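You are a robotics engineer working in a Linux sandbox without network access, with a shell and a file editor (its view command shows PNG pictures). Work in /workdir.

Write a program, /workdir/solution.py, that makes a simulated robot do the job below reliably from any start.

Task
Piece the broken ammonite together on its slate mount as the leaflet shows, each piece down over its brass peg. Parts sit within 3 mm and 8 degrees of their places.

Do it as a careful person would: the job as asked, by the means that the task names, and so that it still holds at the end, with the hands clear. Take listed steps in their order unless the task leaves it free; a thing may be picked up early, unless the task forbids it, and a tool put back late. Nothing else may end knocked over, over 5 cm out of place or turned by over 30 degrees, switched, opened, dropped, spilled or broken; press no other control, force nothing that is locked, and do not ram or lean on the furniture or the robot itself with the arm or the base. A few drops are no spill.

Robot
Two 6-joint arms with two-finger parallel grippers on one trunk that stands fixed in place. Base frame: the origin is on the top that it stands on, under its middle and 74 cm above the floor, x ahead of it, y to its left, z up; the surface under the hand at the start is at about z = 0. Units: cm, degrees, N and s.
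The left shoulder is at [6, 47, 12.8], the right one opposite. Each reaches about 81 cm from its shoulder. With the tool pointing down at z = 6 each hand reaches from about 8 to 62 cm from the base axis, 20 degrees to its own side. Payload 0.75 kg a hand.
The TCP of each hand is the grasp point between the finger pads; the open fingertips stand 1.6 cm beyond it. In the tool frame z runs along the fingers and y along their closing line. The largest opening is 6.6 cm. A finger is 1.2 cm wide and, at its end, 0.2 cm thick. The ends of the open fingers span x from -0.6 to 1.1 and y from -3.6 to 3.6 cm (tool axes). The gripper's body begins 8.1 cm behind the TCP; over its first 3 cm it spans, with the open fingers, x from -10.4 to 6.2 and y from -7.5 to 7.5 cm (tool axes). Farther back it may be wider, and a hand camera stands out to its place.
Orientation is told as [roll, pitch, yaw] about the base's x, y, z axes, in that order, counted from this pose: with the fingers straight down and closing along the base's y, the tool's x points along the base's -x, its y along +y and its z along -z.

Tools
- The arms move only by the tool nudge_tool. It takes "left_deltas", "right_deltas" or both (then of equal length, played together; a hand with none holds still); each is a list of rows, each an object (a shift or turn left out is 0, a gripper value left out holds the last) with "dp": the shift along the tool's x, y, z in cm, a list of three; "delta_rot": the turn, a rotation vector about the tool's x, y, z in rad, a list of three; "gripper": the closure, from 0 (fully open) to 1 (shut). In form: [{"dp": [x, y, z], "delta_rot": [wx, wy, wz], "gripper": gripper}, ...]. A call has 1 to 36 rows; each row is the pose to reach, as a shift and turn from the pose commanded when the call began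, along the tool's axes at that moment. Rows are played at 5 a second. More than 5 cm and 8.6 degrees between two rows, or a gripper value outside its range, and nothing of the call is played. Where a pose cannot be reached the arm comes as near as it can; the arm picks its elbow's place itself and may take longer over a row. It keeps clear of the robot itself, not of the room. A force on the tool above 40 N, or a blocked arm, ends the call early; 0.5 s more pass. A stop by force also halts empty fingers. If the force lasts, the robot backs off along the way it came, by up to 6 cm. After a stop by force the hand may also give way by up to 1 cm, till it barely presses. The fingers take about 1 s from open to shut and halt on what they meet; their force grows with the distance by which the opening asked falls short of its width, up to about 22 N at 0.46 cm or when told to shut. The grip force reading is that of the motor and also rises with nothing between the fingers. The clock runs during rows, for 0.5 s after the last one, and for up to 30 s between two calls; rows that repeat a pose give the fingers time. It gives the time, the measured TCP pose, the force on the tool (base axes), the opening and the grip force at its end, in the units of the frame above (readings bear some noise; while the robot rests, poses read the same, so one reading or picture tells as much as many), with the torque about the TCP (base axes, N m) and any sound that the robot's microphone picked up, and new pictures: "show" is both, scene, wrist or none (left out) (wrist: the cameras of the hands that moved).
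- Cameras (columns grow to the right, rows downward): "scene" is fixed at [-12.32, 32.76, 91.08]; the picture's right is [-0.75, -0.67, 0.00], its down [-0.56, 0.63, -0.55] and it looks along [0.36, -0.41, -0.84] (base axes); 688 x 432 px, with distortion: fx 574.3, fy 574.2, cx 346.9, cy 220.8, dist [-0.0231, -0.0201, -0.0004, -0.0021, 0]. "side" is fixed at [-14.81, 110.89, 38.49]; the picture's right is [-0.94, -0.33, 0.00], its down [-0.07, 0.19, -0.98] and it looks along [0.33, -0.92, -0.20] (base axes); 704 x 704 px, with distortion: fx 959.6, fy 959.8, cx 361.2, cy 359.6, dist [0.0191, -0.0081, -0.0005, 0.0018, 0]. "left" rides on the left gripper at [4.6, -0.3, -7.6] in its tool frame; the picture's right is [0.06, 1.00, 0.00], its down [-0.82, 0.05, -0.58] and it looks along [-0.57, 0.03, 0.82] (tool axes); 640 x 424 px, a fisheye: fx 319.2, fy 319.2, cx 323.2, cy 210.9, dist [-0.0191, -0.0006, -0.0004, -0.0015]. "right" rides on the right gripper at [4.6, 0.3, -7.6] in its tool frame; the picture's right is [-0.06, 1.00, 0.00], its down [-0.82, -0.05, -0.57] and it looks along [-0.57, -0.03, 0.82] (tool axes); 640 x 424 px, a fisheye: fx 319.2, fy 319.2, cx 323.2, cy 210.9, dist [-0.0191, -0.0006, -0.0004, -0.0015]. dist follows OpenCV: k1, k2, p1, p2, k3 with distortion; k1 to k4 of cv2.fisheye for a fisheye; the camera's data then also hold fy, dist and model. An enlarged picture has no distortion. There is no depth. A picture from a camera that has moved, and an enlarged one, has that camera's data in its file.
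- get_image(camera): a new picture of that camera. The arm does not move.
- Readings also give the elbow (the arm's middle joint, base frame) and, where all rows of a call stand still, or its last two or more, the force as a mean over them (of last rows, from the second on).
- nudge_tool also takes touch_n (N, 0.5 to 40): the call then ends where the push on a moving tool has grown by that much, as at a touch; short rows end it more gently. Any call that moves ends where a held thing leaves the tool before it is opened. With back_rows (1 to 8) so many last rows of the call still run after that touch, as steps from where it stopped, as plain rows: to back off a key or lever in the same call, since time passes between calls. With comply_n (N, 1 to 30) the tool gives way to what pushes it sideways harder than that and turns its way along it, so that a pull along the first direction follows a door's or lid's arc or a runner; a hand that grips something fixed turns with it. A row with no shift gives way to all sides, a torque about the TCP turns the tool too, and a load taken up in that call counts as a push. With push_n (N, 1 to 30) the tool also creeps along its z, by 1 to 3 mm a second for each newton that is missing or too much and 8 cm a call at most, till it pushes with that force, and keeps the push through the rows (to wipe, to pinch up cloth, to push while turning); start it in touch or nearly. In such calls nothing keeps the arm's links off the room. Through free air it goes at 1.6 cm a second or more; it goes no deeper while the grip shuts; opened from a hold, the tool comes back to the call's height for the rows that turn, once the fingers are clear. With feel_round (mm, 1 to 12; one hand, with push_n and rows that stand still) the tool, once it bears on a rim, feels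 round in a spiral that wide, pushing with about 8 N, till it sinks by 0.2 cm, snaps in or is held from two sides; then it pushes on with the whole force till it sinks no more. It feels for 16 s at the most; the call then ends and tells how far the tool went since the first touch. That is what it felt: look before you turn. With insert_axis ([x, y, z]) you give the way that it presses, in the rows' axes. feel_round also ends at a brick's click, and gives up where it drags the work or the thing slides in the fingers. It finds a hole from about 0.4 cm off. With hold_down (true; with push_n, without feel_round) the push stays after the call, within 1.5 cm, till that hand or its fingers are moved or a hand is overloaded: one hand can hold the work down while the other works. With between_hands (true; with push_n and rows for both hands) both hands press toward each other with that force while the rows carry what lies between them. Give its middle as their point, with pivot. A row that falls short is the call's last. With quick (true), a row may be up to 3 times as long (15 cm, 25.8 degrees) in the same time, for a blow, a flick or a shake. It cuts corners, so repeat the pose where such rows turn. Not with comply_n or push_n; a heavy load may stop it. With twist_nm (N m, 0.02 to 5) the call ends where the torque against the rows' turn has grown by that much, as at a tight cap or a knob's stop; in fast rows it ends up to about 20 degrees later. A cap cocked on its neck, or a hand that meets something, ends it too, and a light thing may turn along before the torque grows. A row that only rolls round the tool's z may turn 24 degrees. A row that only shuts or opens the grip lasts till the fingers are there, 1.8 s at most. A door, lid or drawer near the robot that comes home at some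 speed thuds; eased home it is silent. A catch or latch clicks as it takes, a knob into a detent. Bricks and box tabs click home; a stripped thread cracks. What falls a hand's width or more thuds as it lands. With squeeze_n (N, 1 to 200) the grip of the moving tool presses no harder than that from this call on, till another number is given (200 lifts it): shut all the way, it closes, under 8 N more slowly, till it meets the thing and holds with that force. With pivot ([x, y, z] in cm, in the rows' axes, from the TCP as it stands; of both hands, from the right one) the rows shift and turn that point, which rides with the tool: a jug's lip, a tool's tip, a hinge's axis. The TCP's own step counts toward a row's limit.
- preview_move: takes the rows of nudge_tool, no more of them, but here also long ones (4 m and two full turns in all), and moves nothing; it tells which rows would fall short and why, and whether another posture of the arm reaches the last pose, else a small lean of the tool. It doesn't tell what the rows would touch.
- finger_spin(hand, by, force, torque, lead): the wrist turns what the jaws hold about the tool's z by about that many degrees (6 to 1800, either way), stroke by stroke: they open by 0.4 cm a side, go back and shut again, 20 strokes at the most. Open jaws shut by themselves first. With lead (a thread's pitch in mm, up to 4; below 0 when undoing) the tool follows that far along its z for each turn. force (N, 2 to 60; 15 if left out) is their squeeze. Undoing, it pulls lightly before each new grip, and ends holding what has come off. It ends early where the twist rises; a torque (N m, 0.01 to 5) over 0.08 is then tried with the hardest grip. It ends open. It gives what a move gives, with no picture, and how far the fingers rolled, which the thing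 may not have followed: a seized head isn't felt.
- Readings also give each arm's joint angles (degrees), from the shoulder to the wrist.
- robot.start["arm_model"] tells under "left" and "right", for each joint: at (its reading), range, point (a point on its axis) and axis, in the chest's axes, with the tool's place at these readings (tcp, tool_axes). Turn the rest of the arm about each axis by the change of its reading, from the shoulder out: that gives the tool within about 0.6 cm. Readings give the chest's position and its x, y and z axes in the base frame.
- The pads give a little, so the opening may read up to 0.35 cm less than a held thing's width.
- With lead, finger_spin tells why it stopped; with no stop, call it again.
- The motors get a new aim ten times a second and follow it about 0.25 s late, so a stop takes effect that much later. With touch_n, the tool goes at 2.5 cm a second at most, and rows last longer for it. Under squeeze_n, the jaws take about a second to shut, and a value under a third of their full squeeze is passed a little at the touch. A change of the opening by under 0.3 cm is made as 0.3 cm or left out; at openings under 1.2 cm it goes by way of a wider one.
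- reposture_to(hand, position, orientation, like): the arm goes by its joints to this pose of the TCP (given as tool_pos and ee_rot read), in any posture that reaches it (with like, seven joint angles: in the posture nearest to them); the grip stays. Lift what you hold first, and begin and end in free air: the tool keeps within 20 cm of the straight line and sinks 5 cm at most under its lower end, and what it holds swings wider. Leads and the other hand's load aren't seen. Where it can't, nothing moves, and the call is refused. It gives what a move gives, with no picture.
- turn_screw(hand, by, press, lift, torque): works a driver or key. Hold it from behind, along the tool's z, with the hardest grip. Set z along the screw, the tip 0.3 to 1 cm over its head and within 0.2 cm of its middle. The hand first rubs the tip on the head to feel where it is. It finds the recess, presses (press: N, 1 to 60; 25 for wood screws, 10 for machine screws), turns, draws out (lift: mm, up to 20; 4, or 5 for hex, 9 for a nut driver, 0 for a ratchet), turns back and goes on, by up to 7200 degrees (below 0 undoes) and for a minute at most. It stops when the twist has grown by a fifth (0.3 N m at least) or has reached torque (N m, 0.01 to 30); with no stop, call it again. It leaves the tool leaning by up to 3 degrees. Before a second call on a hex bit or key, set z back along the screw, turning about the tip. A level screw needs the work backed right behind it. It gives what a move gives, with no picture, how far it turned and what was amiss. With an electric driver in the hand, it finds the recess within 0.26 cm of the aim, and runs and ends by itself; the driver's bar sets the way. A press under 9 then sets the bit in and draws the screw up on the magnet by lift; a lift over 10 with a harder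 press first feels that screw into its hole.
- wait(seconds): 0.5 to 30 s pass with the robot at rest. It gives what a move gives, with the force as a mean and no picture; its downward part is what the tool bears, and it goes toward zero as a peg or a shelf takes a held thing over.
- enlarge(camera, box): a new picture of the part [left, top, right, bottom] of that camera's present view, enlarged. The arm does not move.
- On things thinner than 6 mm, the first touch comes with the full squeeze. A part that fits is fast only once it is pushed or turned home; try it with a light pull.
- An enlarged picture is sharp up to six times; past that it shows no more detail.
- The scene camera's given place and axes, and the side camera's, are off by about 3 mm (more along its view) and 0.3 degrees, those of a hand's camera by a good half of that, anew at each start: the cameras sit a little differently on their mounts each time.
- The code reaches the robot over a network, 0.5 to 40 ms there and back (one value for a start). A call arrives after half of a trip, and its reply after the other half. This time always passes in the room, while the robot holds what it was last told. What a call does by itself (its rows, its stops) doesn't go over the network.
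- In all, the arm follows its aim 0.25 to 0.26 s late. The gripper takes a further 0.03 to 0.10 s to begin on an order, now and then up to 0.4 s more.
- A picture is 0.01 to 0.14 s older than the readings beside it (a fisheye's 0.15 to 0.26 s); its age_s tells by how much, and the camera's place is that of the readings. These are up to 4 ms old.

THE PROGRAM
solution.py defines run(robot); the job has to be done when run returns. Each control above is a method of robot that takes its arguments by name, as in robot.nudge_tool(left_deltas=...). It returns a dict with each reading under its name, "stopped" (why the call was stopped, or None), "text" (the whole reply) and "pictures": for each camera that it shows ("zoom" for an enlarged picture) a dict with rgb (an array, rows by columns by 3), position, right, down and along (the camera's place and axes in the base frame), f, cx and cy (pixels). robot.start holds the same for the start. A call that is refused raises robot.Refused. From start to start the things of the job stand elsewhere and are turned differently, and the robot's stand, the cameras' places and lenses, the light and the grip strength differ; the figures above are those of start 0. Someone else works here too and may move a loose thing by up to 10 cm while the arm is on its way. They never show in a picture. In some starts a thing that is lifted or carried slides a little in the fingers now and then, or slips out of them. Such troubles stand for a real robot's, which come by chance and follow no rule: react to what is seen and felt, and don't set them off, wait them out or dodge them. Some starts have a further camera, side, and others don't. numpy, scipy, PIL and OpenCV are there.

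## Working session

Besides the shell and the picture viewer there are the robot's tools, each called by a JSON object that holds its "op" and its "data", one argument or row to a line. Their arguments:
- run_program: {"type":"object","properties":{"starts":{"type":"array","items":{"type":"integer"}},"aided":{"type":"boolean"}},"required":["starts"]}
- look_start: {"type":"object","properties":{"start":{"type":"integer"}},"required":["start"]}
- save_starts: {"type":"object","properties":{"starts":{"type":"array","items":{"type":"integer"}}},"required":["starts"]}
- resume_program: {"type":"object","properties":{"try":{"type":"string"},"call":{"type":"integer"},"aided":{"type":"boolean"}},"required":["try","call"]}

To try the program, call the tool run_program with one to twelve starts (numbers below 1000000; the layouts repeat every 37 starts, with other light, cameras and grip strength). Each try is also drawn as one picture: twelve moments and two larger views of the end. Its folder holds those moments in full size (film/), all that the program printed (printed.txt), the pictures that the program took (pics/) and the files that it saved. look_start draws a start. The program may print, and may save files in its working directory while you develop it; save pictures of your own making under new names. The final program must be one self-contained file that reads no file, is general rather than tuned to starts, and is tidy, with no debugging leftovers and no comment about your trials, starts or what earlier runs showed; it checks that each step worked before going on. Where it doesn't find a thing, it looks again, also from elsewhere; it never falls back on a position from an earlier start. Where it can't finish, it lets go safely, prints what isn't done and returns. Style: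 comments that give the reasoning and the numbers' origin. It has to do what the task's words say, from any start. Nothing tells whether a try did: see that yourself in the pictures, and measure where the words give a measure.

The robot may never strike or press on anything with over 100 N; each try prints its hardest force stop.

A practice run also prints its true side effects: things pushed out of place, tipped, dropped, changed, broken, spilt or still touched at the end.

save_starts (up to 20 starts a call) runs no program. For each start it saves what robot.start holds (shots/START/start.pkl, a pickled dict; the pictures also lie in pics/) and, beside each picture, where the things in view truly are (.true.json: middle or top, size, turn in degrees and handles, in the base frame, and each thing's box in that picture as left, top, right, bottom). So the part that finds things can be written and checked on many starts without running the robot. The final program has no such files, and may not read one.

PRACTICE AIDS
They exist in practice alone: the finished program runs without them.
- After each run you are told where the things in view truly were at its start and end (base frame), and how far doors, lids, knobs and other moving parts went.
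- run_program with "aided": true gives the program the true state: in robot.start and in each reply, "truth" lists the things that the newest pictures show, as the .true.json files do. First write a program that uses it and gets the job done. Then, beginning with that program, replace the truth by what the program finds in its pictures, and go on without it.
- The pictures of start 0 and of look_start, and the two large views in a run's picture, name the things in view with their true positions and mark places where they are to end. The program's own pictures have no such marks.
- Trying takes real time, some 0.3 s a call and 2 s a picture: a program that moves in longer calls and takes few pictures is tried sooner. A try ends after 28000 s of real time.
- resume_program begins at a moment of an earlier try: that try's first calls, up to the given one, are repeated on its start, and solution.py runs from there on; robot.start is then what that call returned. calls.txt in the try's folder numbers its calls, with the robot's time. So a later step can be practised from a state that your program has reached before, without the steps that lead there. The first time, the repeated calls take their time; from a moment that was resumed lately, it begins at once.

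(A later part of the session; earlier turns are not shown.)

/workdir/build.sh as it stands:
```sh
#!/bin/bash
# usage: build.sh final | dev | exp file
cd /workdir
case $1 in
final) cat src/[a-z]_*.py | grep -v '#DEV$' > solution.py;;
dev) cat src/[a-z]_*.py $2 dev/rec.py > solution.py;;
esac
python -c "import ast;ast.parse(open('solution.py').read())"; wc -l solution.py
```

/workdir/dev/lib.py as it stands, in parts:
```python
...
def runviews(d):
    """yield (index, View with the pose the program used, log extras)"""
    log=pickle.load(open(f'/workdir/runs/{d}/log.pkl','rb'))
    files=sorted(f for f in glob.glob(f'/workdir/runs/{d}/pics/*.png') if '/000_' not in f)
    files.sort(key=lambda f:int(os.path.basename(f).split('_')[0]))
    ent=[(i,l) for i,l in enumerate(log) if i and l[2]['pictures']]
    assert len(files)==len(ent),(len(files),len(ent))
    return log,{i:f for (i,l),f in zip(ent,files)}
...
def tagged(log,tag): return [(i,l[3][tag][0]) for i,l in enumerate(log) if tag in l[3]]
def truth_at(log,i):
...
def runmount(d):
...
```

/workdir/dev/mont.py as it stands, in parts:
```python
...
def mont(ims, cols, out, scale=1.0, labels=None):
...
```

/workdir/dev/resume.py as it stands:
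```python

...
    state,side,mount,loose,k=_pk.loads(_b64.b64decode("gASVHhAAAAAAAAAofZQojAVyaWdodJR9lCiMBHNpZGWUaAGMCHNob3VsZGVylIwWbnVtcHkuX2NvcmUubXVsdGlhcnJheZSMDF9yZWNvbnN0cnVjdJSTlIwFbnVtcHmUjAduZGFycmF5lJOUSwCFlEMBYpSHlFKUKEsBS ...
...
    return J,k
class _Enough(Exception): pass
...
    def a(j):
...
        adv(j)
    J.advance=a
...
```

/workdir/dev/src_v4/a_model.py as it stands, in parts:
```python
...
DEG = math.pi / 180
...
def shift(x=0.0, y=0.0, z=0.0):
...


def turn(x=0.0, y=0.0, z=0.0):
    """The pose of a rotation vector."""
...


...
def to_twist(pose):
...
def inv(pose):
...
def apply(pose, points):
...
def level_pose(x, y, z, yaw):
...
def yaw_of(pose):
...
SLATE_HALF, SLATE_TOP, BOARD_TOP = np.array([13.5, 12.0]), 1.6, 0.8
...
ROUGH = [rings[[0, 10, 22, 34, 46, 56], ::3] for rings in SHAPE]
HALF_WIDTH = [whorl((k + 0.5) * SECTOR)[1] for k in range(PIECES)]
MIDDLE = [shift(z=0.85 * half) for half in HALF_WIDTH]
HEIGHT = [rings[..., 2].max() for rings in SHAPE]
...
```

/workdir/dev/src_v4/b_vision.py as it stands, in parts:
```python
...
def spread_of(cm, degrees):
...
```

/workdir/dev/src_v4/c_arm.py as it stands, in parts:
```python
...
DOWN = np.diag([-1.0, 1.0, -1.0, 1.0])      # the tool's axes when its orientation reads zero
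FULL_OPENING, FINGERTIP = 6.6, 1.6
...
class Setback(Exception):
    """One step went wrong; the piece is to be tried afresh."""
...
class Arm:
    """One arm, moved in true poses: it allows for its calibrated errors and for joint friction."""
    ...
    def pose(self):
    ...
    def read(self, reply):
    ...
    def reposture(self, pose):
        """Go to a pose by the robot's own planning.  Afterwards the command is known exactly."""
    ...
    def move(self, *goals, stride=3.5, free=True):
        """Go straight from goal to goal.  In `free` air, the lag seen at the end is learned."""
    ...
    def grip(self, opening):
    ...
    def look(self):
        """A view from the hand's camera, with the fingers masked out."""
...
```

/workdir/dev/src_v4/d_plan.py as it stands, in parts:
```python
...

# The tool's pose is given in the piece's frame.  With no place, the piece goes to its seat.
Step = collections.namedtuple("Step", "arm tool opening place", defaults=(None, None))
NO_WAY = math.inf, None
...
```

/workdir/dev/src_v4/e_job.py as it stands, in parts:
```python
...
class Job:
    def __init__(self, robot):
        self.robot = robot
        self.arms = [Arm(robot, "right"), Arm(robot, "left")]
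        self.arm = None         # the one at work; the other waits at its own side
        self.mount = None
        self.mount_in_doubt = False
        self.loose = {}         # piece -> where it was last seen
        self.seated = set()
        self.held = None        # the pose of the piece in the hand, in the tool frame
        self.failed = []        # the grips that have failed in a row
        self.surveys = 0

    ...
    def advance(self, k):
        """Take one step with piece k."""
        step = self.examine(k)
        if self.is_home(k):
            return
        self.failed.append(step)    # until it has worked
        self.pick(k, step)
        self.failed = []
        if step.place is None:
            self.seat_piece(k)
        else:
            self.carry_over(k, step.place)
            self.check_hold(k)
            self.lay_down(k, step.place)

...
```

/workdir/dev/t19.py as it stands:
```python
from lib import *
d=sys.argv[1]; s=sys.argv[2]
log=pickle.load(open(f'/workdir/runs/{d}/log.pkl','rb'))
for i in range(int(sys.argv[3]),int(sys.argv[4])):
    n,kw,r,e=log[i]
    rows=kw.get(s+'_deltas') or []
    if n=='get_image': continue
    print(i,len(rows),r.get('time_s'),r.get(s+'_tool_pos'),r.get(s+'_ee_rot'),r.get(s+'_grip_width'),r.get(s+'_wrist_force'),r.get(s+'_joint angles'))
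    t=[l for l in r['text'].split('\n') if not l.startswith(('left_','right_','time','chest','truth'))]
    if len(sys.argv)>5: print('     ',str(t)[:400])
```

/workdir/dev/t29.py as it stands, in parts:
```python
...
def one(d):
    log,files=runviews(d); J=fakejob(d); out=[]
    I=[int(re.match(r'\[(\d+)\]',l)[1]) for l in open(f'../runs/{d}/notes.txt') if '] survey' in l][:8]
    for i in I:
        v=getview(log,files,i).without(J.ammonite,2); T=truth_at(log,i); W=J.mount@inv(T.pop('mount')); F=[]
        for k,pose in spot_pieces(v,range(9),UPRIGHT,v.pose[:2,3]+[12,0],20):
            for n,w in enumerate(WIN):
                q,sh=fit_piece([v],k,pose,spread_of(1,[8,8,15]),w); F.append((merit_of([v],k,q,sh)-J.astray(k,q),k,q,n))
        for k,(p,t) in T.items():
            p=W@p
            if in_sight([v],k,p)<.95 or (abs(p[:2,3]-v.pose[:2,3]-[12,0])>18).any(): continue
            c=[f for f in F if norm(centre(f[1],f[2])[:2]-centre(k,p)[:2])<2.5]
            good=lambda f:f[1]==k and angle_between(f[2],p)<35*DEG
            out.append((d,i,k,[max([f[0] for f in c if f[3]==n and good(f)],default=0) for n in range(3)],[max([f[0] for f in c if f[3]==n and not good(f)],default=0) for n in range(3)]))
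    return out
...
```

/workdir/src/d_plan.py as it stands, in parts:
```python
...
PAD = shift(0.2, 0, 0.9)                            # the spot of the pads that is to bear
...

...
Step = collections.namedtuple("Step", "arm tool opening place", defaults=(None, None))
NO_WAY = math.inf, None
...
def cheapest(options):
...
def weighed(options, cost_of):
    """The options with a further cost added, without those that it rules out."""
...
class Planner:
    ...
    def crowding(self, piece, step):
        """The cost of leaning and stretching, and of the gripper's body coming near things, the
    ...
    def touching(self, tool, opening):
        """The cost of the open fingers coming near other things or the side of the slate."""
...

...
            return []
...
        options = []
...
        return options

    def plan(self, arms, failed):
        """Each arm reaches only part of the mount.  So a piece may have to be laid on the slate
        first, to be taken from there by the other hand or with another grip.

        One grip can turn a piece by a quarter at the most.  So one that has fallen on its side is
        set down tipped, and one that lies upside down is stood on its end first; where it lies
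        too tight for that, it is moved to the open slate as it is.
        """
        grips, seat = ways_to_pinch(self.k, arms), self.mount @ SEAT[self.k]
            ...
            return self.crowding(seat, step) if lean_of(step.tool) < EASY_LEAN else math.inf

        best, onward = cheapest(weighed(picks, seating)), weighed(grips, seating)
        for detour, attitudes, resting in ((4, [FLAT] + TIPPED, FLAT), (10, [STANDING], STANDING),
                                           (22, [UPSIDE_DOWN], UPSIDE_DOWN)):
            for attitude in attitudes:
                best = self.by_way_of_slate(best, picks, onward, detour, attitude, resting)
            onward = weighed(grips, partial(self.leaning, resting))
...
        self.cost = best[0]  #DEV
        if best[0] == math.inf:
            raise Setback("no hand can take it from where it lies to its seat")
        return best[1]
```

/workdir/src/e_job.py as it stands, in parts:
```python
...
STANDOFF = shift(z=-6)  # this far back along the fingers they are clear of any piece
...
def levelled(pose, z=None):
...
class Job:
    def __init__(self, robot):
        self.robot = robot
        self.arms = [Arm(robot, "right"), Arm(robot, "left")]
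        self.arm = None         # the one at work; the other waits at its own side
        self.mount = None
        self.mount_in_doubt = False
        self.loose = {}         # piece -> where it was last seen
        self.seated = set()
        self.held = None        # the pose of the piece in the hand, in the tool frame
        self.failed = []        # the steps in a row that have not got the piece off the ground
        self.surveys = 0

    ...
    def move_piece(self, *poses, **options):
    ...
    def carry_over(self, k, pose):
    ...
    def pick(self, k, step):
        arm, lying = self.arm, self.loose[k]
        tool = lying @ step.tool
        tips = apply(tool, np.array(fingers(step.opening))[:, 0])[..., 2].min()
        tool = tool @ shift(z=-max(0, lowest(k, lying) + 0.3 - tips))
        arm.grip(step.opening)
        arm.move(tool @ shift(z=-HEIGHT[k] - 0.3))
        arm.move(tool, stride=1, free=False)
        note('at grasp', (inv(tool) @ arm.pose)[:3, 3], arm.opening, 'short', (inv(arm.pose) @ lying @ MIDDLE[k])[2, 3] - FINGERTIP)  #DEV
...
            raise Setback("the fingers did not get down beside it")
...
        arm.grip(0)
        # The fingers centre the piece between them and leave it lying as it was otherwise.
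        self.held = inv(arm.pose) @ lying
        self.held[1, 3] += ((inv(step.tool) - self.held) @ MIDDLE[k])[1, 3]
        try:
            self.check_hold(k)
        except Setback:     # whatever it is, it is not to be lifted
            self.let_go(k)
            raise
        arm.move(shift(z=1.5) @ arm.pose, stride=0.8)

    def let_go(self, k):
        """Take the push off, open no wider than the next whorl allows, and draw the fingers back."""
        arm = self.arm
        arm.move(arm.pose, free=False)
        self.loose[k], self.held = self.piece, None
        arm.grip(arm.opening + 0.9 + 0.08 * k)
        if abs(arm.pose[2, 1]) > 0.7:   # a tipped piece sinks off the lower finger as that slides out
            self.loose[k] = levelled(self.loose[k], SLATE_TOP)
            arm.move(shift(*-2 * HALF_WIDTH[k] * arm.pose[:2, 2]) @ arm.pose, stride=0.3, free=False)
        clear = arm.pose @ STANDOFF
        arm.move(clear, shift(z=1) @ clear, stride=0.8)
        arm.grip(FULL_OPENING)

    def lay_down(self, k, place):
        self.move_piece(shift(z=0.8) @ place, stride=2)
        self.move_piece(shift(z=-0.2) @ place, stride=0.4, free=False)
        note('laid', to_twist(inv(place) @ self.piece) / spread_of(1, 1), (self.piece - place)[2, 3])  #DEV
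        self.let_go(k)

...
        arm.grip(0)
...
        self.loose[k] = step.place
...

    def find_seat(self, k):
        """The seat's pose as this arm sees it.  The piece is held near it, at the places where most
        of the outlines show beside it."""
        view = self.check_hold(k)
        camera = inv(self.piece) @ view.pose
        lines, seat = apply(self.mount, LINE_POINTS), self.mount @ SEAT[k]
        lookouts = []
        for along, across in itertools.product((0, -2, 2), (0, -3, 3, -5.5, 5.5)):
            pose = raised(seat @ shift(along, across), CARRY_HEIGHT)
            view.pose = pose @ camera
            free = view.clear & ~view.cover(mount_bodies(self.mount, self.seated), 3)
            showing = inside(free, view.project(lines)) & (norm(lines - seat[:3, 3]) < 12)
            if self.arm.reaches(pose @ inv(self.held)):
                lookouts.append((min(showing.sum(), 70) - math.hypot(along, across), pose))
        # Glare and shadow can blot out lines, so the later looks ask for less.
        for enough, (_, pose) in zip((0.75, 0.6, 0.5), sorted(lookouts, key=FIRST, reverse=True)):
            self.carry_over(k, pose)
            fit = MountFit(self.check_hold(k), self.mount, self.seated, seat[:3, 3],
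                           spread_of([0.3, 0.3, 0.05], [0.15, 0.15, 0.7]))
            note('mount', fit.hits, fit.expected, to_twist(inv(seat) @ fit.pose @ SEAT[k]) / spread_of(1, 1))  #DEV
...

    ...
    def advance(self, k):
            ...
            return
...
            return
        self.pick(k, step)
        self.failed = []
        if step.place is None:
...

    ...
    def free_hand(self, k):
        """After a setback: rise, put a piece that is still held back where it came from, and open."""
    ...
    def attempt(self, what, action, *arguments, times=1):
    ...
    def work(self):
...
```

```bash
cd /workdir
sed -n '1,4p;192,203p' runs/016_start158/calls.txt | cut -c1-160
python - <<'E'
p='/workdir/src/e_job.py'; s=open(p).read()
old=s[s.index("        # Where a full grip has failed"):s.index("        arm.grip(0)\n        # The fingers centre")]
new='''        short = (inv(arm.pose) @ lying @ MIDDLE[k])[2, 3] - FINGERTIP   # of the piece's middle
        if short > 0.45 * HALF_WIDTH[k]:    # farther up its flanks slope too much to be held
            raise Setback("the fingers did not get down beside it")
        if short > 0.1:     # a finger that is pressed on to something would jam as it shuts
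            arm.move(arm.pose @ shift(z=0.1), free=False)
'''
s=s.replace(old,new)
old='''    def find_seat(self, k):'''
new='''    def slide(self, k, step):
        arm, start = self.arm, self.loose[k] @ step.tool
        arm.grip(0)
        arm.move(start @ shift(z=-HEIGHT[k]))
        self.loose[k] = step.place
        arm.move(start, step.place @ step.tool, stride=0.5, free=False)
        arm.move(shift(*(start - arm.pose)[:3, 3] / 8) @ arm.pose @ STANDOFF, stride=1)

    def find_seat(self, k):'''
s=s.replace(old,new)
old='''        self.failed.append(step)    # until it has worked
        self.pick(k, step)
'''
new='''        self.failed.append(step)    # until the piece is lifted
        if step.opening == 0:
            self.slide(k, step)
            return
        self.pick(k, step)
'''
assert old in s; s=s.replace(old,new)
s=s.replace("# the grips that have failed in a row","# the steps in a row that have not got the piece off the ground")
open(p,'w').write(s)

p='/workdir/src/d_plan.py'; s=open(p).read()
s=s.replace('''# The tool's pose is given in the piece's frame.  With no place, the piece goes to its seat.
''','''# The tool's pose is given in the piece's frame.  With no place, the piece goes to its seat; with
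# an opening of zero, it is pushed to its place.
''')
old='''    def plan(self, arms, failed):'''
new='''    def ways_to_slide(self, arms):
        """A piece that has fallen against the slate's side leaves no room for a finger there.  The
        shut fingertips can push it along that side, away from the leaflet, to the open table."""
        points = apply(self.lying, ROUGH[self.k]).reshape(-1, 3)
        centre = points.mean(0)
        beyond = abs(apply(self.to_mount, centre)[:2]) - SLATE_HALF
        if not 0 < beyond.max() < HALF_WIDTH[self.k] + 0.8 or beyond.min() > 0.5:
            return []
        along, away = self.mount[:3, np.argsort(beyond)].T
        along, away = -along * np.sign(along @ centre), away * np.sign(away @ (centre - self.mount[:3, 3]))
        tips = centre + along * (((points - centre) @ along).min() - 1.3)
        tips[2] = max(tips[2] - 0.4, BOARD_TOP + 0.3)
        distance = min(8, SLATE_HALF[beyond.argmin()] + 2.5 - along @ (centre - self.mount[:3, 3]))
        place = shift(*distance * (along + 0.05 * away)) @ self.lying
        options = []
        for arm, pitch, flip in itertools.product(arms, range(-36, 37, 6), (0, 180)):
            tool = (level_pose(*tips, math.atan2(along[1], along[0])) @ turn(y=pitch * DEG)
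                    @ turn(z=flip * DEG) @ DOWN @ shift(-PAD[0, 3], 0, -FINGERTIP))
            step = Step(arm, inv(self.lying) @ tool, 0, place)
            options.append((self.touching(tool, 0) + max(self.crowding(self.lying, step), self.crowding(place, step)), step))
        return options

    def plan(self, arms, failed):'''
s=s.replace(old,new)
old='''        self.cost = best[0]  #DEV
'''
new='''        if failed:      # the longer sliding goes on, the sooner a grip gets another turn
            best = cheapest([best] + weighed(self.ways_to_slide(arms), lambda _: 1.5 * len(failed)))
        self.cost = best[0]  #DEV
'''
s=s.replace(old,new)
open(p,'w').write(s)
E
cat > dev/mkresume.py <<'E'
"""mkresume.py RUN idx k [side] -> dev/resume.py: a run() that goes on from that call with piece k"""
from lib import *
import base64,re
d,idx,k=sys.argv[1],int(sys.argv[2]),int(sys.argv[3]); log,files=runviews(d)
class R: start=dict(log[0][2])
R.start['pictures']={c:dict(p,rgb=np.full((424,640,3),99,np.uint8)) for c,p in R.start['pictures'].items()}
arms={s:Arm(R,s) for s in ('right','left')}
for i,e in tagged(log[:idx+1],'view'): arms[e['side']].errors=e['errors']; side=e['side']
state={s:{a:b for a,b in vars(arm).items() if a!='robot'} for s,arm in arms.items()}
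L=open(f'../runs/{d}/notes.txt').read().split('\n'); loose={}
for l in L:
    m=re.match(r'\[(\d+)\] survey',l)
    if m and int(m[1])<=idx:
        for j,p in re.findall(r'(\d):\[([^\]]*)\]',l): loose[int(j)]=np.array(p.split(),float)
T=truth_at(log,idx); loose={j:level_pose(*p,yaw_of(T[j][0])) for j,p in loose.items() if j>=k}
came_from=loose[k]
for i,l in enumerate(log[:idx+12]):
    for e in l[3].get('held',[]):
        if e['k']==k and any(x.startswith(f'[{i}] sight') for x in L) and i<=idx: loose[k]=e['pose']
blob=base64.b64encode(pickle.dumps((state,side,runmount(d),loose,k))).decode()
open('resume.py','w').write(f'''
import base64 as _b64, pickle as _pk
def _job(robot):
    state,side,mount,loose,k=_pk.loads(_b64.b64decode("{blob}"))
    def init(self,robot,s):
        vars(self).update(state[s]); self.robot=robot; self.read(robot.start)
    Arm.__init__=init; J=Job(robot); J.mount,J.loose,J.seated=mount,loose,set(range(k))
    for a in J.arms:
        a.reposture(shift(z=1)@a.pose)
        if a.side==side: J.arm=a
    J.calibrate=lambda:None; sv=J.survey; J.survey=lambda fallen=():fallen and sv(fallen)
    return J,k
class _Enough(Exception): pass
def _go(J,k,n=1):
    adv=J.advance
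    def a(j):
        if j>=k+n: raise _Enough()
        adv(j)
    J.advance=a
    try: J.work()
    except _Enough: pass
    print('seated',J.seated)
def run(robot): _go(*_job(robot))
''')
print(side,loose[k][:3,3])
E
cd dev && python mkresume.py 016_start157 88 0 && cd .. && ./build.sh dev dev/resume.py; sed -n '87,91p' runs/016_start157/calls.txt | cut -c1-120
```

```text
1 1.9 s reposture_to
2 3.5 s reposture_to
3 9.3 s nudge_tool
4 9.3 s get_image
192 474.5 s nudge_tool
193 477.2 s nudge_tool
194 477.2 s get_image
195 478.8 s nudge_tool
196 480.1 s nudge_tool
197 483.6 s nudge_tool
198 485.1 s nudge_tool
199 485.1 s get_image
200 486.7 s nudge_tool
201 487.8 s nudge_tool
202 493.6 s nudge_tool
203 493.6 s get_image
left [24.28  8.41 -0.01]
1596 solution.py
87 225.0 s nudge_tool
88 225.0 s get_image
89 229.7 s nudge_tool
90 229.7 s get_image
91 231.7 s nudge_tool
```

{"op": "resume_program", "data": {
  "try": "016_start157",
  "call": 87,
  "aided": true
}}

```text
start 157: the program ran to its end; ended at 372 s after 64 calls; force stops 0; side effects: none; picture: runs/017_start157/film.png
truly, at the start (base frame, cm): slate mount middle [30.4, -6.9, 1.8], turned -90.0 degrees; ammonite piece middle [37.7, -41.2, 2.8], turned 18.0 degrees; ammonite piece middle [43.5, 27.2, 2.7], turned -31.0 degrees; ammonite piece middle [26.5, 16.9, 2.5], turned -106.0 degrees; ammonite piece middle [26.4, -30.6, 2.4], turned 108.0 degrees; ammonite piece middle [40.9, -28.3, 2.2], turned -144.0 degrees; ammonite piece middle [43.1, 15.9, 2.1], turned 120.0 degrees; ammonite piece middle [25.8, -39.7, 2.0], turned -30.0 degrees; ammonite piece middle [25.9, 25.8, 1.9], turned 167.0 degrees; ammonite piece middle [34.7, 12.6, 1.8], turned -94.0 degrees; fossil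 board middle [33.5, 21.6, 0.4], turned -86.0 degrees; ammonite leaflet middle [59.3, -9.6, 13.3], turned -92.0 degrees; fossil board middle [33.5, -33.5, 0.4], turned -90.0 degrees
truly, at the end (base frame, cm): slate mount middle [30.4, -6.9, 1.8], turned -90.0 degrees; ammonite piece middle [37.7, -41.2, 2.8], turned 18.0 degrees; ammonite piece middle [43.5, 27.2, 2.7], turned -31.0 degrees; ammonite piece middle [26.5, 16.9, 2.5], turned -106.0 degrees; ammonite piece middle [26.4, -30.6, 2.4], turned 108.0 degrees; ammonite piece middle [40.9, -28.3, 2.2], turned -144.0 degrees; ammonite piece middle [43.1, 15.9, 2.1], turned 120.0 degrees; ammonite piece middle [25.8, -39.7, 2.0], turned -30.0 degrees; ammonite piece middle [25.9, 25.8, 1.9], turned 167.0 degrees; ammonite piece middle [27.9, -4.2, 2.6], turned 73.0 degrees; duster middle [29.7, -59.6, 2.3], its own corners [[35.3, -58.7, 0.1], [30.1, -68.4, 0.8], [25.6, -68.2, 0.1], [31.3, -48.8, 0.9]], 19% lying open; fossil board middle [33.5, -33.5, 0.4], turned -90.0 degrees; fossil board middle [33.5, 21.6, 0.4], turned -86.0 degrees; ammonite leaflet middle [59.3, -9.6, 13.3], turned -92.0 degrees
piece 1: the fingers did not get down beside it
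seated {0}
calls 65 pics 19 cpu 12
```

```bash
cd /workdir; cut -c1-150 runs/017_start157/notes.txt | head -16; python - <<'E'
p='/workdir/src/e_job.py'; s=open(p).read()
old=s[s.index("    def let_go(self, k):"):s.index("    def lay_down(self")]
new='''    def let_go(self, k):
        """Take the push off, open no wider than the next whorl allows, and draw the fingers back."""
        arm, before = self.arm, (self.loose[k], self.held)
        arm.move(arm.pose, free=False)
        self.loose[k], self.held = self.piece, None
        arm.grip(arm.opening + 0.9 + 0.08 * k)
        if abs(arm.pose[2, 1]) > 0.7:   # a tipped piece sinks off the lower finger as that slides out
            self.loose[k] = levelled(self.loose[k], SLATE_TOP)
            arm.move(shift(*-2 * HALF_WIDTH[k] * arm.pose[:2, 2]) @ arm.pose, stride=0.3, free=False)
        clear = arm.pose @ STANDOFF
        arm.move(clear, shift(z=1) @ clear, stride=0.8)
        arm.grip(0)     # if the piece has come up with one finger, this takes hold of it again
        if arm.opening > HALF_WIDTH[k]:
            self.loose[k], self.held = before
            raise Setback("it clings to a finger")
        arm.grip(FULL_OPENING)

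'''
s=s.replace(old,new); open(p,'w').write(s)
E
cd dev && python mkresume.py 016_start159 335 2 && cd .. && ./build.sh dev dev/resume.py
```

```text
[2] PLAN 0 left lean 0.02 opening 2.92 seat
[7] sight 0 0.99 [24.32  8.45  0.05] tilt 0.01 roll -0.00 moved 0.08
[10] at grasp [ 0.05  0.09 -1.05] 2.68 short 0.65
[10] SETBACK piece 1 the fingers did not get down beside it
[18] sight 0 0.94 [24.3   8.43  0.  ] tilt 0.01 roll 0.01 moved 0.06
[18] PLAN 0 left lean 0.00 opening 0 [16.29  8.57  0.  ] tilt 0.01
[23] sight 0 0.99 [24.36  8.44  0.11] tilt 0.02 roll 0.01 moved 0.13
[27] PLAN 0 left lean 0.01 opening 4.12 seat
[31] sight 0 0.88 [17.56  8.25  0.03] tilt 0.02 roll -0.00 moved 1.59
[31] PLAN 0 left lean 0.00 opening 0 [14.5   8.3   0.03] tilt 0.02
[35] on top? 0.77 0.77 [17.57  8.26  0.02] 0.00
[35] sight 0 0.77 [17.57  8.26  0.02] tilt 0.00 roll -0.00 moved 0.02
[39] PLAN 0 left lean 0.02 opening 4.12 seat
[43] sight 0 0.90 [15.81  8.13  0.04] tilt 0.02 roll -0.01 moved 1.37
[46] at grasp [-0.06  0.06  0.05] 4.13 short -0.45
[48] in hand 2.05 [ 0.02 -0.08 -0.01  0.21  0.08 -0.11] 0.97 0.97
right [ 37.05 -15.45   0.79]
1600 solution.py
```

{"op": "resume_program", "data": {
  "try": "016_start159",
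  "call": 334,
  "aided": true
}}

```text
start 159: the program ran to its end; ended at 1304 s after 138 calls; force stops 0; side effects: none; picture: runs/018_start159/film.png
truly, at the start (base frame, cm): slate mount middle [32.5, -1.0, 1.8], turned -90.0 degrees; ammonite piece middle [42.7, -34.4, 2.8], turned -47.0 degrees; ammonite piece middle [40.9, 31.4, 2.7], turned -17.0 degrees; ammonite piece middle [26.5, 22.6, 2.5], turned -111.0 degrees; ammonite piece middle [14.3, -17.0, 1.6], turned -6.0 degrees; ammonite piece middle [27.8, -19.7, 2.2], turned -151.0 degrees; ammonite piece middle [44.7, 21.2, 2.1], turned 27.0 degrees; ammonite piece middle [25.7, -34.7, 2.0], turned -30.0 degrees; ammonite piece middle [32.8, 33.6, 1.9], turned -93.0 degrees; ammonite piece middle [33.7, 16.3, 1.8], turned 167.0 degrees; fossil board middle [33.9, 26.6, 0.4], turned -91.0 degrees; ammonite leaflet middle [60.9, 3.0, 13.3], turned -86.0 degrees; fossil board middle [33.5, -28.5, 0.4], turned -90.0 degrees
truly, at the end (base frame, cm): slate mount middle [32.5, -1.1, 1.8], turned -90.0 degrees; ammonite piece middle [42.7, -34.4, 2.8], turned -47.0 degrees; ammonite piece middle [40.9, 31.4, 2.7], turned -17.0 degrees; ammonite piece middle [26.5, 22.6, 2.5], turned -111.0 degrees; ammonite piece middle [13.9, -16.9, 1.6], turned -5.0 degrees; ammonite piece middle [27.8, -19.7, 2.2], turned -151.0 degrees; ammonite piece middle [44.7, 21.2, 2.1], turned 27.0 degrees; ammonite piece middle [33.7, -4.5, 2.8], turned 176.0 degrees; ammonite piece middle [30.3, -2.0, 2.7], turned 125.0 degrees; ammonite piece middle [30.1, 1.6, 2.6], turned 72.0 degrees; fossil board middle [33.5, -28.5, 0.4], turned -90.0 degrees; ammonite leaflet middle [60.9, 3.0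, 13.3], turned -86.0 degrees; fossil board middle [33.9, 26.6, 0.4], turned -91.0 degrees
piece 3: the fingers did not get down beside it
seated {0, 1, 2}
calls 139 pics 45 cpu 157
```

```bash
cd /workdir && cut -c1-150 runs/018_start159/notes.txt | head -70; cd dev; python mkresume.py 016_start158 197 1; cat >> resume.py <<'E'
def run(robot):
    J,k=_job(robot); a=J.arm
    a.grip(0); print('opening',a.opening)
    J.held=HELD
    def rec(k):
        J.free_hand(k)
    print(J.attempt('free',rec,k,times=3))
    a.look()
E
python - <<'E'
from lib import *
log,files=runviews('016_start158'); e=log[194][3]
H=inv(e['view'][0]['tool'])@e['held'][0]['pose']
open('resume.py','a').write('HELD=np.array(%r)\n'%H.tolist())
E
cd ..; ./build.sh dev dev/resume.py
```

```text
[2] PLAN 2 right lean 30.69 opening 3.28 [ 34.83 -10.6    2.26] tilt 39.00
[6] sight 2 0.98 [ 37.04 -15.48   0.81] tilt 58.47 roll 58.29 moved 0.11
[9] at grasp [-0.04  0.14 -1.55] 3.25 short 1.33
[9] SETBACK piece 3 the fingers did not get down beside it
[17] sight 2 0.98 [ 37.02 -15.45   0.8 ] tilt 58.56 roll 58.38 moved 0.07
[17] PLAN 2 right lean 0.00 opening 0 [ 29.02 -15.87   0.8 ] tilt 58.56
[22] sight 2 0.96 [ 37.03 -15.45   0.8 ] tilt 59.36 roll 59.20 moved 0.05
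[26] PLAN 2 right lean 31.54 opening 3.28 [ 36.5  -10.69   2.26] tilt 39.00
[30] on top? 0.65 0.63 [ 31.41 -14.97   0.9 ] 0.04
[30] sight 2 0.65 [ 31.53 -14.74   1.57] tilt 70.62 roll -70.52 moved 8.01
[36] on top? 0.78 0.78 [ 30.79 -14.88   1.35] 0.00
[36] sight 2 0.78 [ 30.79 -14.88   1.35] tilt 97.80 roll 97.86 moved 2.46
[42] on top? 0.64 0.65 [ 30.78 -14.91   1.01] 0.00
[42] sight 2 0.65 [ 30.78 -14.91   1.01] tilt 77.27 roll 77.06 moved 0.80
[44] survey right 1 5:[ 14.56 -16.87   0.72]
[46] survey right 3 2:[ 30.66 -14.94   1.89] 4:[ 27.76 -20.21   1.05] 5:[ 14.56 -16.87   0.72]
[48] survey right 4 2:[ 30.66 -14.94   1.89] 4:[ 27.76 -20.21   1.05] 5:[ 14.56 -16.87   0.72] 8:[ 43.15 -34.28   1.01]
[50] survey right 4 2:[ 30.66 -14.94   1.89] 4:[ 27.76 -20.21   1.05] 5:[ 14.56 -16.87   0.72] 8:[ 43.15 -34.28   1.01]
[52] survey right 4 2:[ 30.66 -14.94   1.89] 4:[ 27.76 -20.21   1.05] 5:[ 14.56 -16.87   0.72] 8:[ 43.15 -34.28   1.01]
[55] survey left 6 2:[ 30.66 -14.94   1.89] 4:[ 27.76 -20.21   1.05] 5:[ 14.56 -16.87   0.72] 6:[26.81 22.18  1.09] 7:[41.5  31.7   0.83] 8:[ 43.15 -3
[57] survey left 7 2:[ 30.66 -14.94   1.89] 3:[44.98 21.43  0.69] 4:[ 27.76 -20.21   1.05] 5:[ 14.56 -16.87   0.72] 6:[26.89 22.13  1.11] 7:[41.5  31.
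[57] PLAN 2 right lean 0.00 opening 0 [ 22.66 -15.36   1.89] tilt 108.04
[62] on top? 0.74 0.76 [ 30.81 -14.85   1.24] 0.00
[62] sight 2 0.76 [ 30.81 -14.85   1.24] tilt 97.20 roll 97.32 moved 0.86
[68] on top? 0.82 0.80 [ 30.79 -14.87   1.27] 0.00
[68] sight 2 0.82 [ 30.79 -14.87   1.28] tilt 97.28 roll 97.33 moved 0.67
[68] PLAN 2 right lean 0.00 opening 0 [ 22.79 -15.28   1.28] tilt 97.28
[73] on top? 0.70 0.71 [ 30.89 -14.83   1.5 ] 0.00
[73] sight 2 0.71 [ 30.89 -14.83   1.5 ] tilt 101.88 roll 102.05 moved 0.37
[77] PLAN 2 right lean 0.00 opening 0 [ 18.06 -15.53   1.28] tilt 97.28
[81] sight 2 0.89 [ 24.02 -14.81   1.22] tilt 94.43 roll 94.46 moved 1.42
[85] PLAN 2 right lean 8.16 opening 4.48 [ 36.5  -10.69   2.26] tilt 39.00
[90] sight 2 0.93 [ 19.48 -14.5    1.28] tilt 97.11 roll 97.16 moved 2.16
[90] PLAN 2 right lean 7.11 opening 4.48 [ 39.83 -10.02   2.26] tilt 39.00
[95] sight 2 0.85 [ 19.46 -14.46   1.35] tilt 98.63 roll 98.69 moved 0.10
[98] at grasp [-0.02 -0.01 -0.02] 4.48 short -0.53
[100] in hand 2.24 [ 0.04  0.   -0.14 -0.15 -0.21 -0.24] 0.64 0.77
[104] in hand 2.24 [ 0.   -0.01  0.02  0.08 -0.07 -0.21] 0.88 0.88
[106] laid [ 0.04 -0.06 -0.1  -0.16  0.35  0.  ] -0.11
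[112] PLAN 2 right lean 0.00 opening 4.48 seat
[116] sight 2 0.94 [39.84 -9.93  1.63] tilt 0.01 roll 0.01 moved 0.12
[119] at grasp [-0.02  0.06  0.07] 4.51 short -0.63
[121] in hand 2.44 [-0.06 -0.07  0.01  0.23  0.08 -0.15] 0.97 0.97
[123] in hand 2.44 [-0.01 -0.    0.01  0.04  0.13 -0.13] 0.97 0.97
[125] in hand 2.41 [ 0.    0.    0.    0.02 -0.06 -0.25] 0.97 0.97
[125] mount 102 104 [ 0.   -0.09  0.01  0.06  0.07 -0.13]
[127] in hand 2.41 [-0.    0.    0.    0.05  0.11 -0.08] 0.96 0.96
[128] over [ 0.04 -0.15  0.94 -0.19  0.02 -0.13]
[129] over [-0.07  0.21  0.93  0.23  0.16 -0.23]
[130] over [-0.01  0.05  0.93 -0.2  -0.08  0.07]
[131] down [ 0.   -0.03  0.05 -0.31 -0.17  0.08]
[132] in hand 2.41 [-0.   -0.    0.    0.04  0.1  -0.02] 0.95 0.95
[138] sits 2 [-0.02 -0.01  0.13  0.65  0.28  0.14] 0.96
right [38.07 -0.38  1.66]
1609 solution.py
```

{"op": "resume_program", "data": {
  "try": "016_start158",
  "call": 197,
  "aided": true
}}

```text
start 158: the program ran to its end; ended at 539 s after 28 calls; force stops 0; side effects: fossil piece is still touched; picture: runs/019_start158/film.png
truly, at the start (base frame, cm): slate mount middle [28.6, -8.4, 1.8], turned 2.0 degrees; ammonite piece middle [39.3, -40.9, 2.8], turned 6.0 degrees; ammonite piece middle [39.3, 26.0, 2.7], turned 10.0 degrees; ammonite piece middle [27.3, 18.7, 2.5], turned 72.0 degrees; ammonite piece middle [21.6, -28.1, 2.4], turned -31.0 degrees; ammonite piece middle [32.1, -29.7, 2.2], turned 160.0 degrees; ammonite piece middle [40.8, 13.3, 2.1], turned 10.0 degrees; ammonite piece middle [25.8, -39.7, 2.0], turned -30.0 degrees; ammonite piece middle [28.5, 28.7, 1.9], turned -87.0 degrees; ammonite piece middle [44.2, 7.1, 1.0], turned 8.0 degrees; fossil board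 middle [33.5, 21.5, 0.4], turned -90.0 degrees; ammonite leaflet middle [62.2, -4.9, 13.3], turned -88.0 degrees; fossil board middle [33.5, -33.5, 0.4], turned -90.0 degrees
truly, at the end (base frame, cm): slate mount middle [28.6, -8.4, 1.8], turned 2.0 degrees; ammonite piece middle [39.3, -40.9, 2.8], turned 6.0 degrees; ammonite piece middle [39.3, 26.0, 2.7], turned 10.0 degrees; ammonite piece middle [27.3, 18.7, 2.5], turned 72.0 degrees; ammonite piece middle [21.6, -28.1, 2.4], turned -31.0 degrees; ammonite piece middle [32.1, -29.7, 2.2], turned 160.0 degrees; ammonite piece middle [40.8, 13.3, 2.1], turned 10.0 degrees; ammonite piece middle [25.8, -39.7, 2.0], turned -30.0 degrees; ammonite piece middle [37.2, -0.7, 9.7], turned 9.0 degrees; ammonite piece middle [26.0, -10.9, 2.6], turned 163.0 degrees; fossil board middle [33.5, 21.5, 0.4], turned -90.0 degrees; ammonite leaflet middle [62.2, -4.9, 13.3], turned -88.0 degrees; fossil board middle [33.5, -33.5, 0.4], turned -90.0 degrees
opening 2.21
free: it clings to a finger
free: it clings to a finger
free: it clings to a finger
False
calls 29 pics 1 cpu 0
```

```bash
cd /workdir; cd dev; grep '^HELD' resume.py > held.txt; python mkresume.py 016_start158 197 1; cp resume.py resume_base.py; cat held.txt >> resume_base.py; cp resume_base.py resume.py; cat >> resume.py <<'E'
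def run(robot):
    J,k=_job(robot); a=J.arm
    a.grip(4); robot.enlarge(camera='right',box=[290,80,420,210])
    a.grip(0); J.held=HELD; place=J.loose[k]; J.carry_over(k,place)
    for name,tw in [('push',[shift(z=0.8)]),('pitch10',[turn(y=10*DEG),turn(y=-10*DEG),np.eye(4)]),('pitch20',[turn(y=20*DEG),turn(y=-20*DEG),np.eye(4)]),('roll',[turn(x=15*DEG),turn(x=-15*DEG),np.eye(4)])]:
        J.move_piece(shift(z=0.8) @ place, stride=2); J.move_piece(shift(z=-0.2) @ place, stride=0.4, free=False)
        a.grip(4.5); p=a.pose
        for t in tw:
            a.move(p@PAD@t@inv(PAD),stride=.3,free=False); print('  ',name,to_twist(inv(p@PAD)@a.pose@PAD)/spread_of(1,1),robot.last['right_wrist_force'])
        a.move(p@STANDOFF,stride=.8); a.look(); a.grip(0); print(name,a.opening)
        if a.opening<1: break
E
cd ..; ./build.sh dev dev/resume.py
```

```text
right [38.07 -0.38  1.66]
1612 solution.py
```

{"op": "resume_program", "data": {
  "try": "016_start158",
  "call": 197
}}

```text
start 158: the program ran to its end; ended at 562 s after 40 calls; force stops 0; side effects: fossil piece is still touched; picture: runs/020_start158/film.png
truly, at the start (base frame, cm): slate mount middle [28.6, -8.4, 1.8], turned 2.0 degrees; ammonite piece middle [39.3, -40.9, 2.8], turned 6.0 degrees; ammonite piece middle [39.3, 26.0, 2.7], turned 10.0 degrees; ammonite piece middle [27.3, 18.7, 2.5], turned 72.0 degrees; ammonite piece middle [21.6, -28.1, 2.4], turned -31.0 degrees; ammonite piece middle [32.1, -29.7, 2.2], turned 160.0 degrees; ammonite piece middle [40.8, 13.3, 2.1], turned 10.0 degrees; ammonite piece middle [25.8, -39.7, 2.0], turned -30.0 degrees; ammonite piece middle [28.5, 28.7, 1.9], turned -87.0 degrees; ammonite piece middle [44.2, 7.1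, 1.0], turned 8.0 degrees; fossil board middle [33.5, 21.5, 0.4], turned -90.0 degrees; ammonite leaflet middle [62.2, -4.9, 13.3], turned -88.0 degrees; fossil board middle [33.5, -33.5, 0.4], turned -90.0 degrees
truly, at the end (base frame, cm): slate mount middle [28.6, -8.4, 1.8], turned 2.0 degrees; ammonite piece middle [39.3, -40.9, 2.8], turned 6.0 degrees; ammonite piece middle [39.3, 26.0, 2.7], turned 10.0 degrees; ammonite piece middle [27.3, 18.7, 2.5], turned 72.0 degrees; ammonite piece middle [21.6, -28.1, 2.4], turned -31.0 degrees; ammonite piece middle [32.1, -29.7, 2.2], turned 160.0 degrees; ammonite piece middle [40.8, 13.3, 2.1], turned 10.0 degrees; ammonite piece middle [25.8, -39.7, 2.0], turned -30.0 degrees; ammonite piece middle [37.6, -0.8, 8.7], turned 7.0 degrees; ammonite piece middle [26.0, -10.9, 2.6], turned 163.0 degrees; fossil board middle [33.5, 21.5, 0.4], turned -90.0 degrees; ammonite leaflet middle [62.2, -4.9, 13.3], turned -88.0 degrees; fossil board middle [33.5, -33.5, 0.4], turned -90.0 degrees
   push [ 0.01 -0.16  0.04  0.58  0.34 -0.08] [2.6, 3.3, 15.4]
push 2.21
   pitch10 [ 0.2   0.05 -0.3   0.19  9.85 -0.09] [8.1, 10.6, -1.5]
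   pitch10 [ 0.1   0.13 -0.31  0.18 -9.72 -0.11] [-8.3, -11.6, -1.0]
   pitch10 [ 0.28  0.05 -0.19 -0.01  0.11  0.  ] [9.8, 12.3, 0.0]
pitch10 2.21
   pitch20 [ 0.12 -0.14 -0.57  0.8  20.44  0.15] [5.6, 10.7, 0.2]
   pitch20 [ -1.39   1.52  -0.49   0.45 -19.38   0.03] [-8.0, -8.2, 1.1]
   pitch20 [-0.03 -0.05 -0.09  0.21 -0.09  0.2 ] [8.4, 10.7, -1.1]
pitch20 2.21
   roll [ 0.21 -0.07 -0.56 15.28  0.1   0.09] [6.9, 8.9, 0.2]
   roll [ -0.83   1.37  -0.56 -14.1    0.64   0.96] [4.5, 7.8, 7.8]
   roll [ 0.03  0.07 -0.15 -0.28 -0.04  0.39] [5.2, 9.2, -1.5]
roll 2.21
calls 41 pics 5 cpu 0
```

```bash
cd /workdir/dev && ls ../runs/020_start158/pics/*.png | tail -8; python - <<'E'
from lib import *
fs=sorted(f for f in glob.glob('../runs/020_start158/pics/*.png') if '/000_' not in f)[-5:]
ims=[cv2.imread(f) for f in fs]; ims=[cv2.resize(i,(640,640)) if n==0 else cv2.resize(i[20:320,200:500],(640,640)) for n,i in enumerate(ims)]
mont(ims,3,'v/a.png',0.8,[os.path.basename(f) for f in fs])
E
```

```text
../runs/020_start158/pics/242_zoom.png
../runs/020_start158/pics/251_right.png
../runs/020_start158/pics/260_right.png
../runs/020_start158/pics/270_right.png
../runs/020_start158/pics/279_right.png
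```

View /workdir/dev/v/a.png

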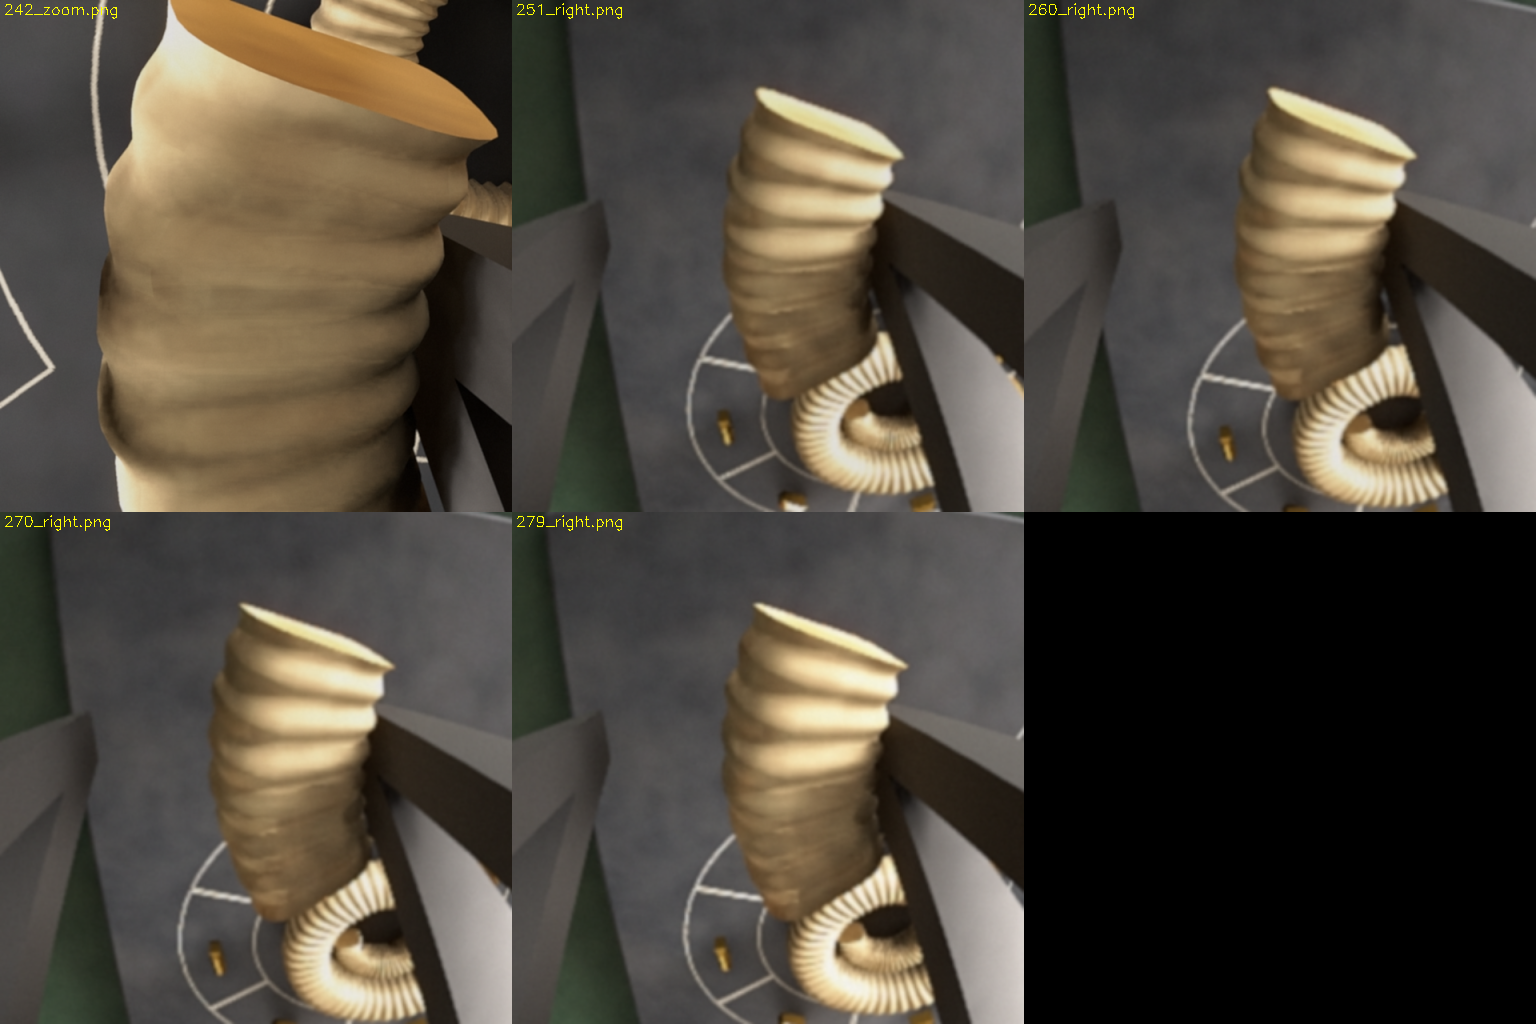

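```bash
cd /workdir/dev; python t19.py 016_start158 right 236 256 v | cut -c1-420 | tail -24; python - <<'E'
from lib import *
log,files=runviews('016_start158')
ids=[i for i in files if 180<i<256 and log[i][3]['view'][0]['side']=='right']
print(ids,[log[i][2].get('time_s') or log[i-1][2].get('time_s') for i in ids])
ids=[183,199,213]+ids[-5:]
mont([cv2.imread(files[i])[20:320,220:520] for i in ids],4,'v/a.png',1.3,ids)
E
```

```text
237 0 668.9 [32.39, -46.93, 24.08] [-0.3, 2.5, -3.5] 6.61 [-0.1, 0.1, -0.1] [0.2, -16.4, 0.0, 104.9, -0.1, 94.0, 3.6]
      ["left joints allow a turn about the tool's z of: [60.0, -290.0]"]
239 0 675.1 [32.39, -46.93, 24.07] [-0.3, 2.5, -3.5] 6.61 [-0.1, -0.1, 0.1] [0.2, -16.4, 0.0, 104.9, -0.1, 94.0, 3.6]
      ["left joints allow a turn about the tool's z of: [170.0, -170.0]"]
241 0 681.2 [32.39, -46.93, 24.06] [-0.2, 2.5, -3.5] 6.61 [-0.4, 0.1, -0.5] [0.2, -16.3, 0.0, 104.9, -0.1, 94.0, 3.6]
      ["left joints allow a turn about the tool's z of: [280.0, -60.0]"]
243 0 696.1 [32.4, -46.93, 24.05] [-0.2, 2.5, -3.4] 6.61 [0.0, -0.6, 0.5] [0.2, -16.3, 0.0, 104.9, -0.1, 94.0, 3.6]
      ["left joints allow a turn about the tool's z of: [240.0, -100.0]"]
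245 0 705.5 [32.4, -46.93, 24.04] [-0.2, 2.5, -3.4] 6.61 [0.5, 0.7, -0.3] [0.2, -16.3, 0.0, 104.9, -0.1, 94.0, 3.6]
      ["left joints allow a turn about the tool's z of: [220.0, -120.0]"]
247 0 715.5 [32.4, -46.93, 24.04] [-0.2, 2.5, -3.4] 6.61 [-0.7, -0.4, -0.2] [0.2, -16.3, 0.0, 104.9, -0.1, 94.0, 3.6]
      ["left joints allow a turn about the tool's z of: [200.0, -140.0]"]
249 0 722.8 [32.4, -46.93, 24.03] [-0.2, 2.6, -3.4] 6.61 [0.5, -0.2, -0.2] [0.2, -16.3, 0.0, 104.9, -0.1, 94.0, 3.6]
      ["left joints allow a turn about the tool's z of: [180.0, -160.0]"]
251 0 728.3 [32.4, -46.93, 24.03] [-0.2, 2.6, -3.4] 6.61 [-0.2, 1.4, 0.6] [0.2, -16.3, 0.0, 104.9, -0.1, 94.0, 3.6]
      ["left joints allow a turn about the tool's z of: [200.0, -140.0]"]
253 0 735.8 [32.41, -46.93, 24.04] [-0.2, 2.5, -3.4] 6.61 [0.4, -0.1, -0.5] [0.2, -16.3, 0.0, 104.9, -0.1, 94.0, 3.6]
      ["left joints allow a turn about the tool's z of: [170.0, -170.0]", 'heard: thud']
254 23 740.9 [13.23, -24.8, 22.24] [-2.1, 1.2, -3.9] 6.61 [-0.4, -4.9, -2.8] [71.4, -22.2, 0.0, 113.4, 0.6, 91.1, 75.3]
      ["right joints allow a turn about the tool's z of: [100.0, -250.0]"]
[183, 185, 187, 189, 194, 199, 203, 205, 207, 209, 211, 213, 215, 217, 219, 221, 223, 255] [457.9, 459.9, 466.9, 469.3, 477.2, 485.1, 493.6, 499.9, 506.3, 526.6, 532.9, 539.3, 560.2, 571.5, 582.8, 591.4, 599.8, 740.9]
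```

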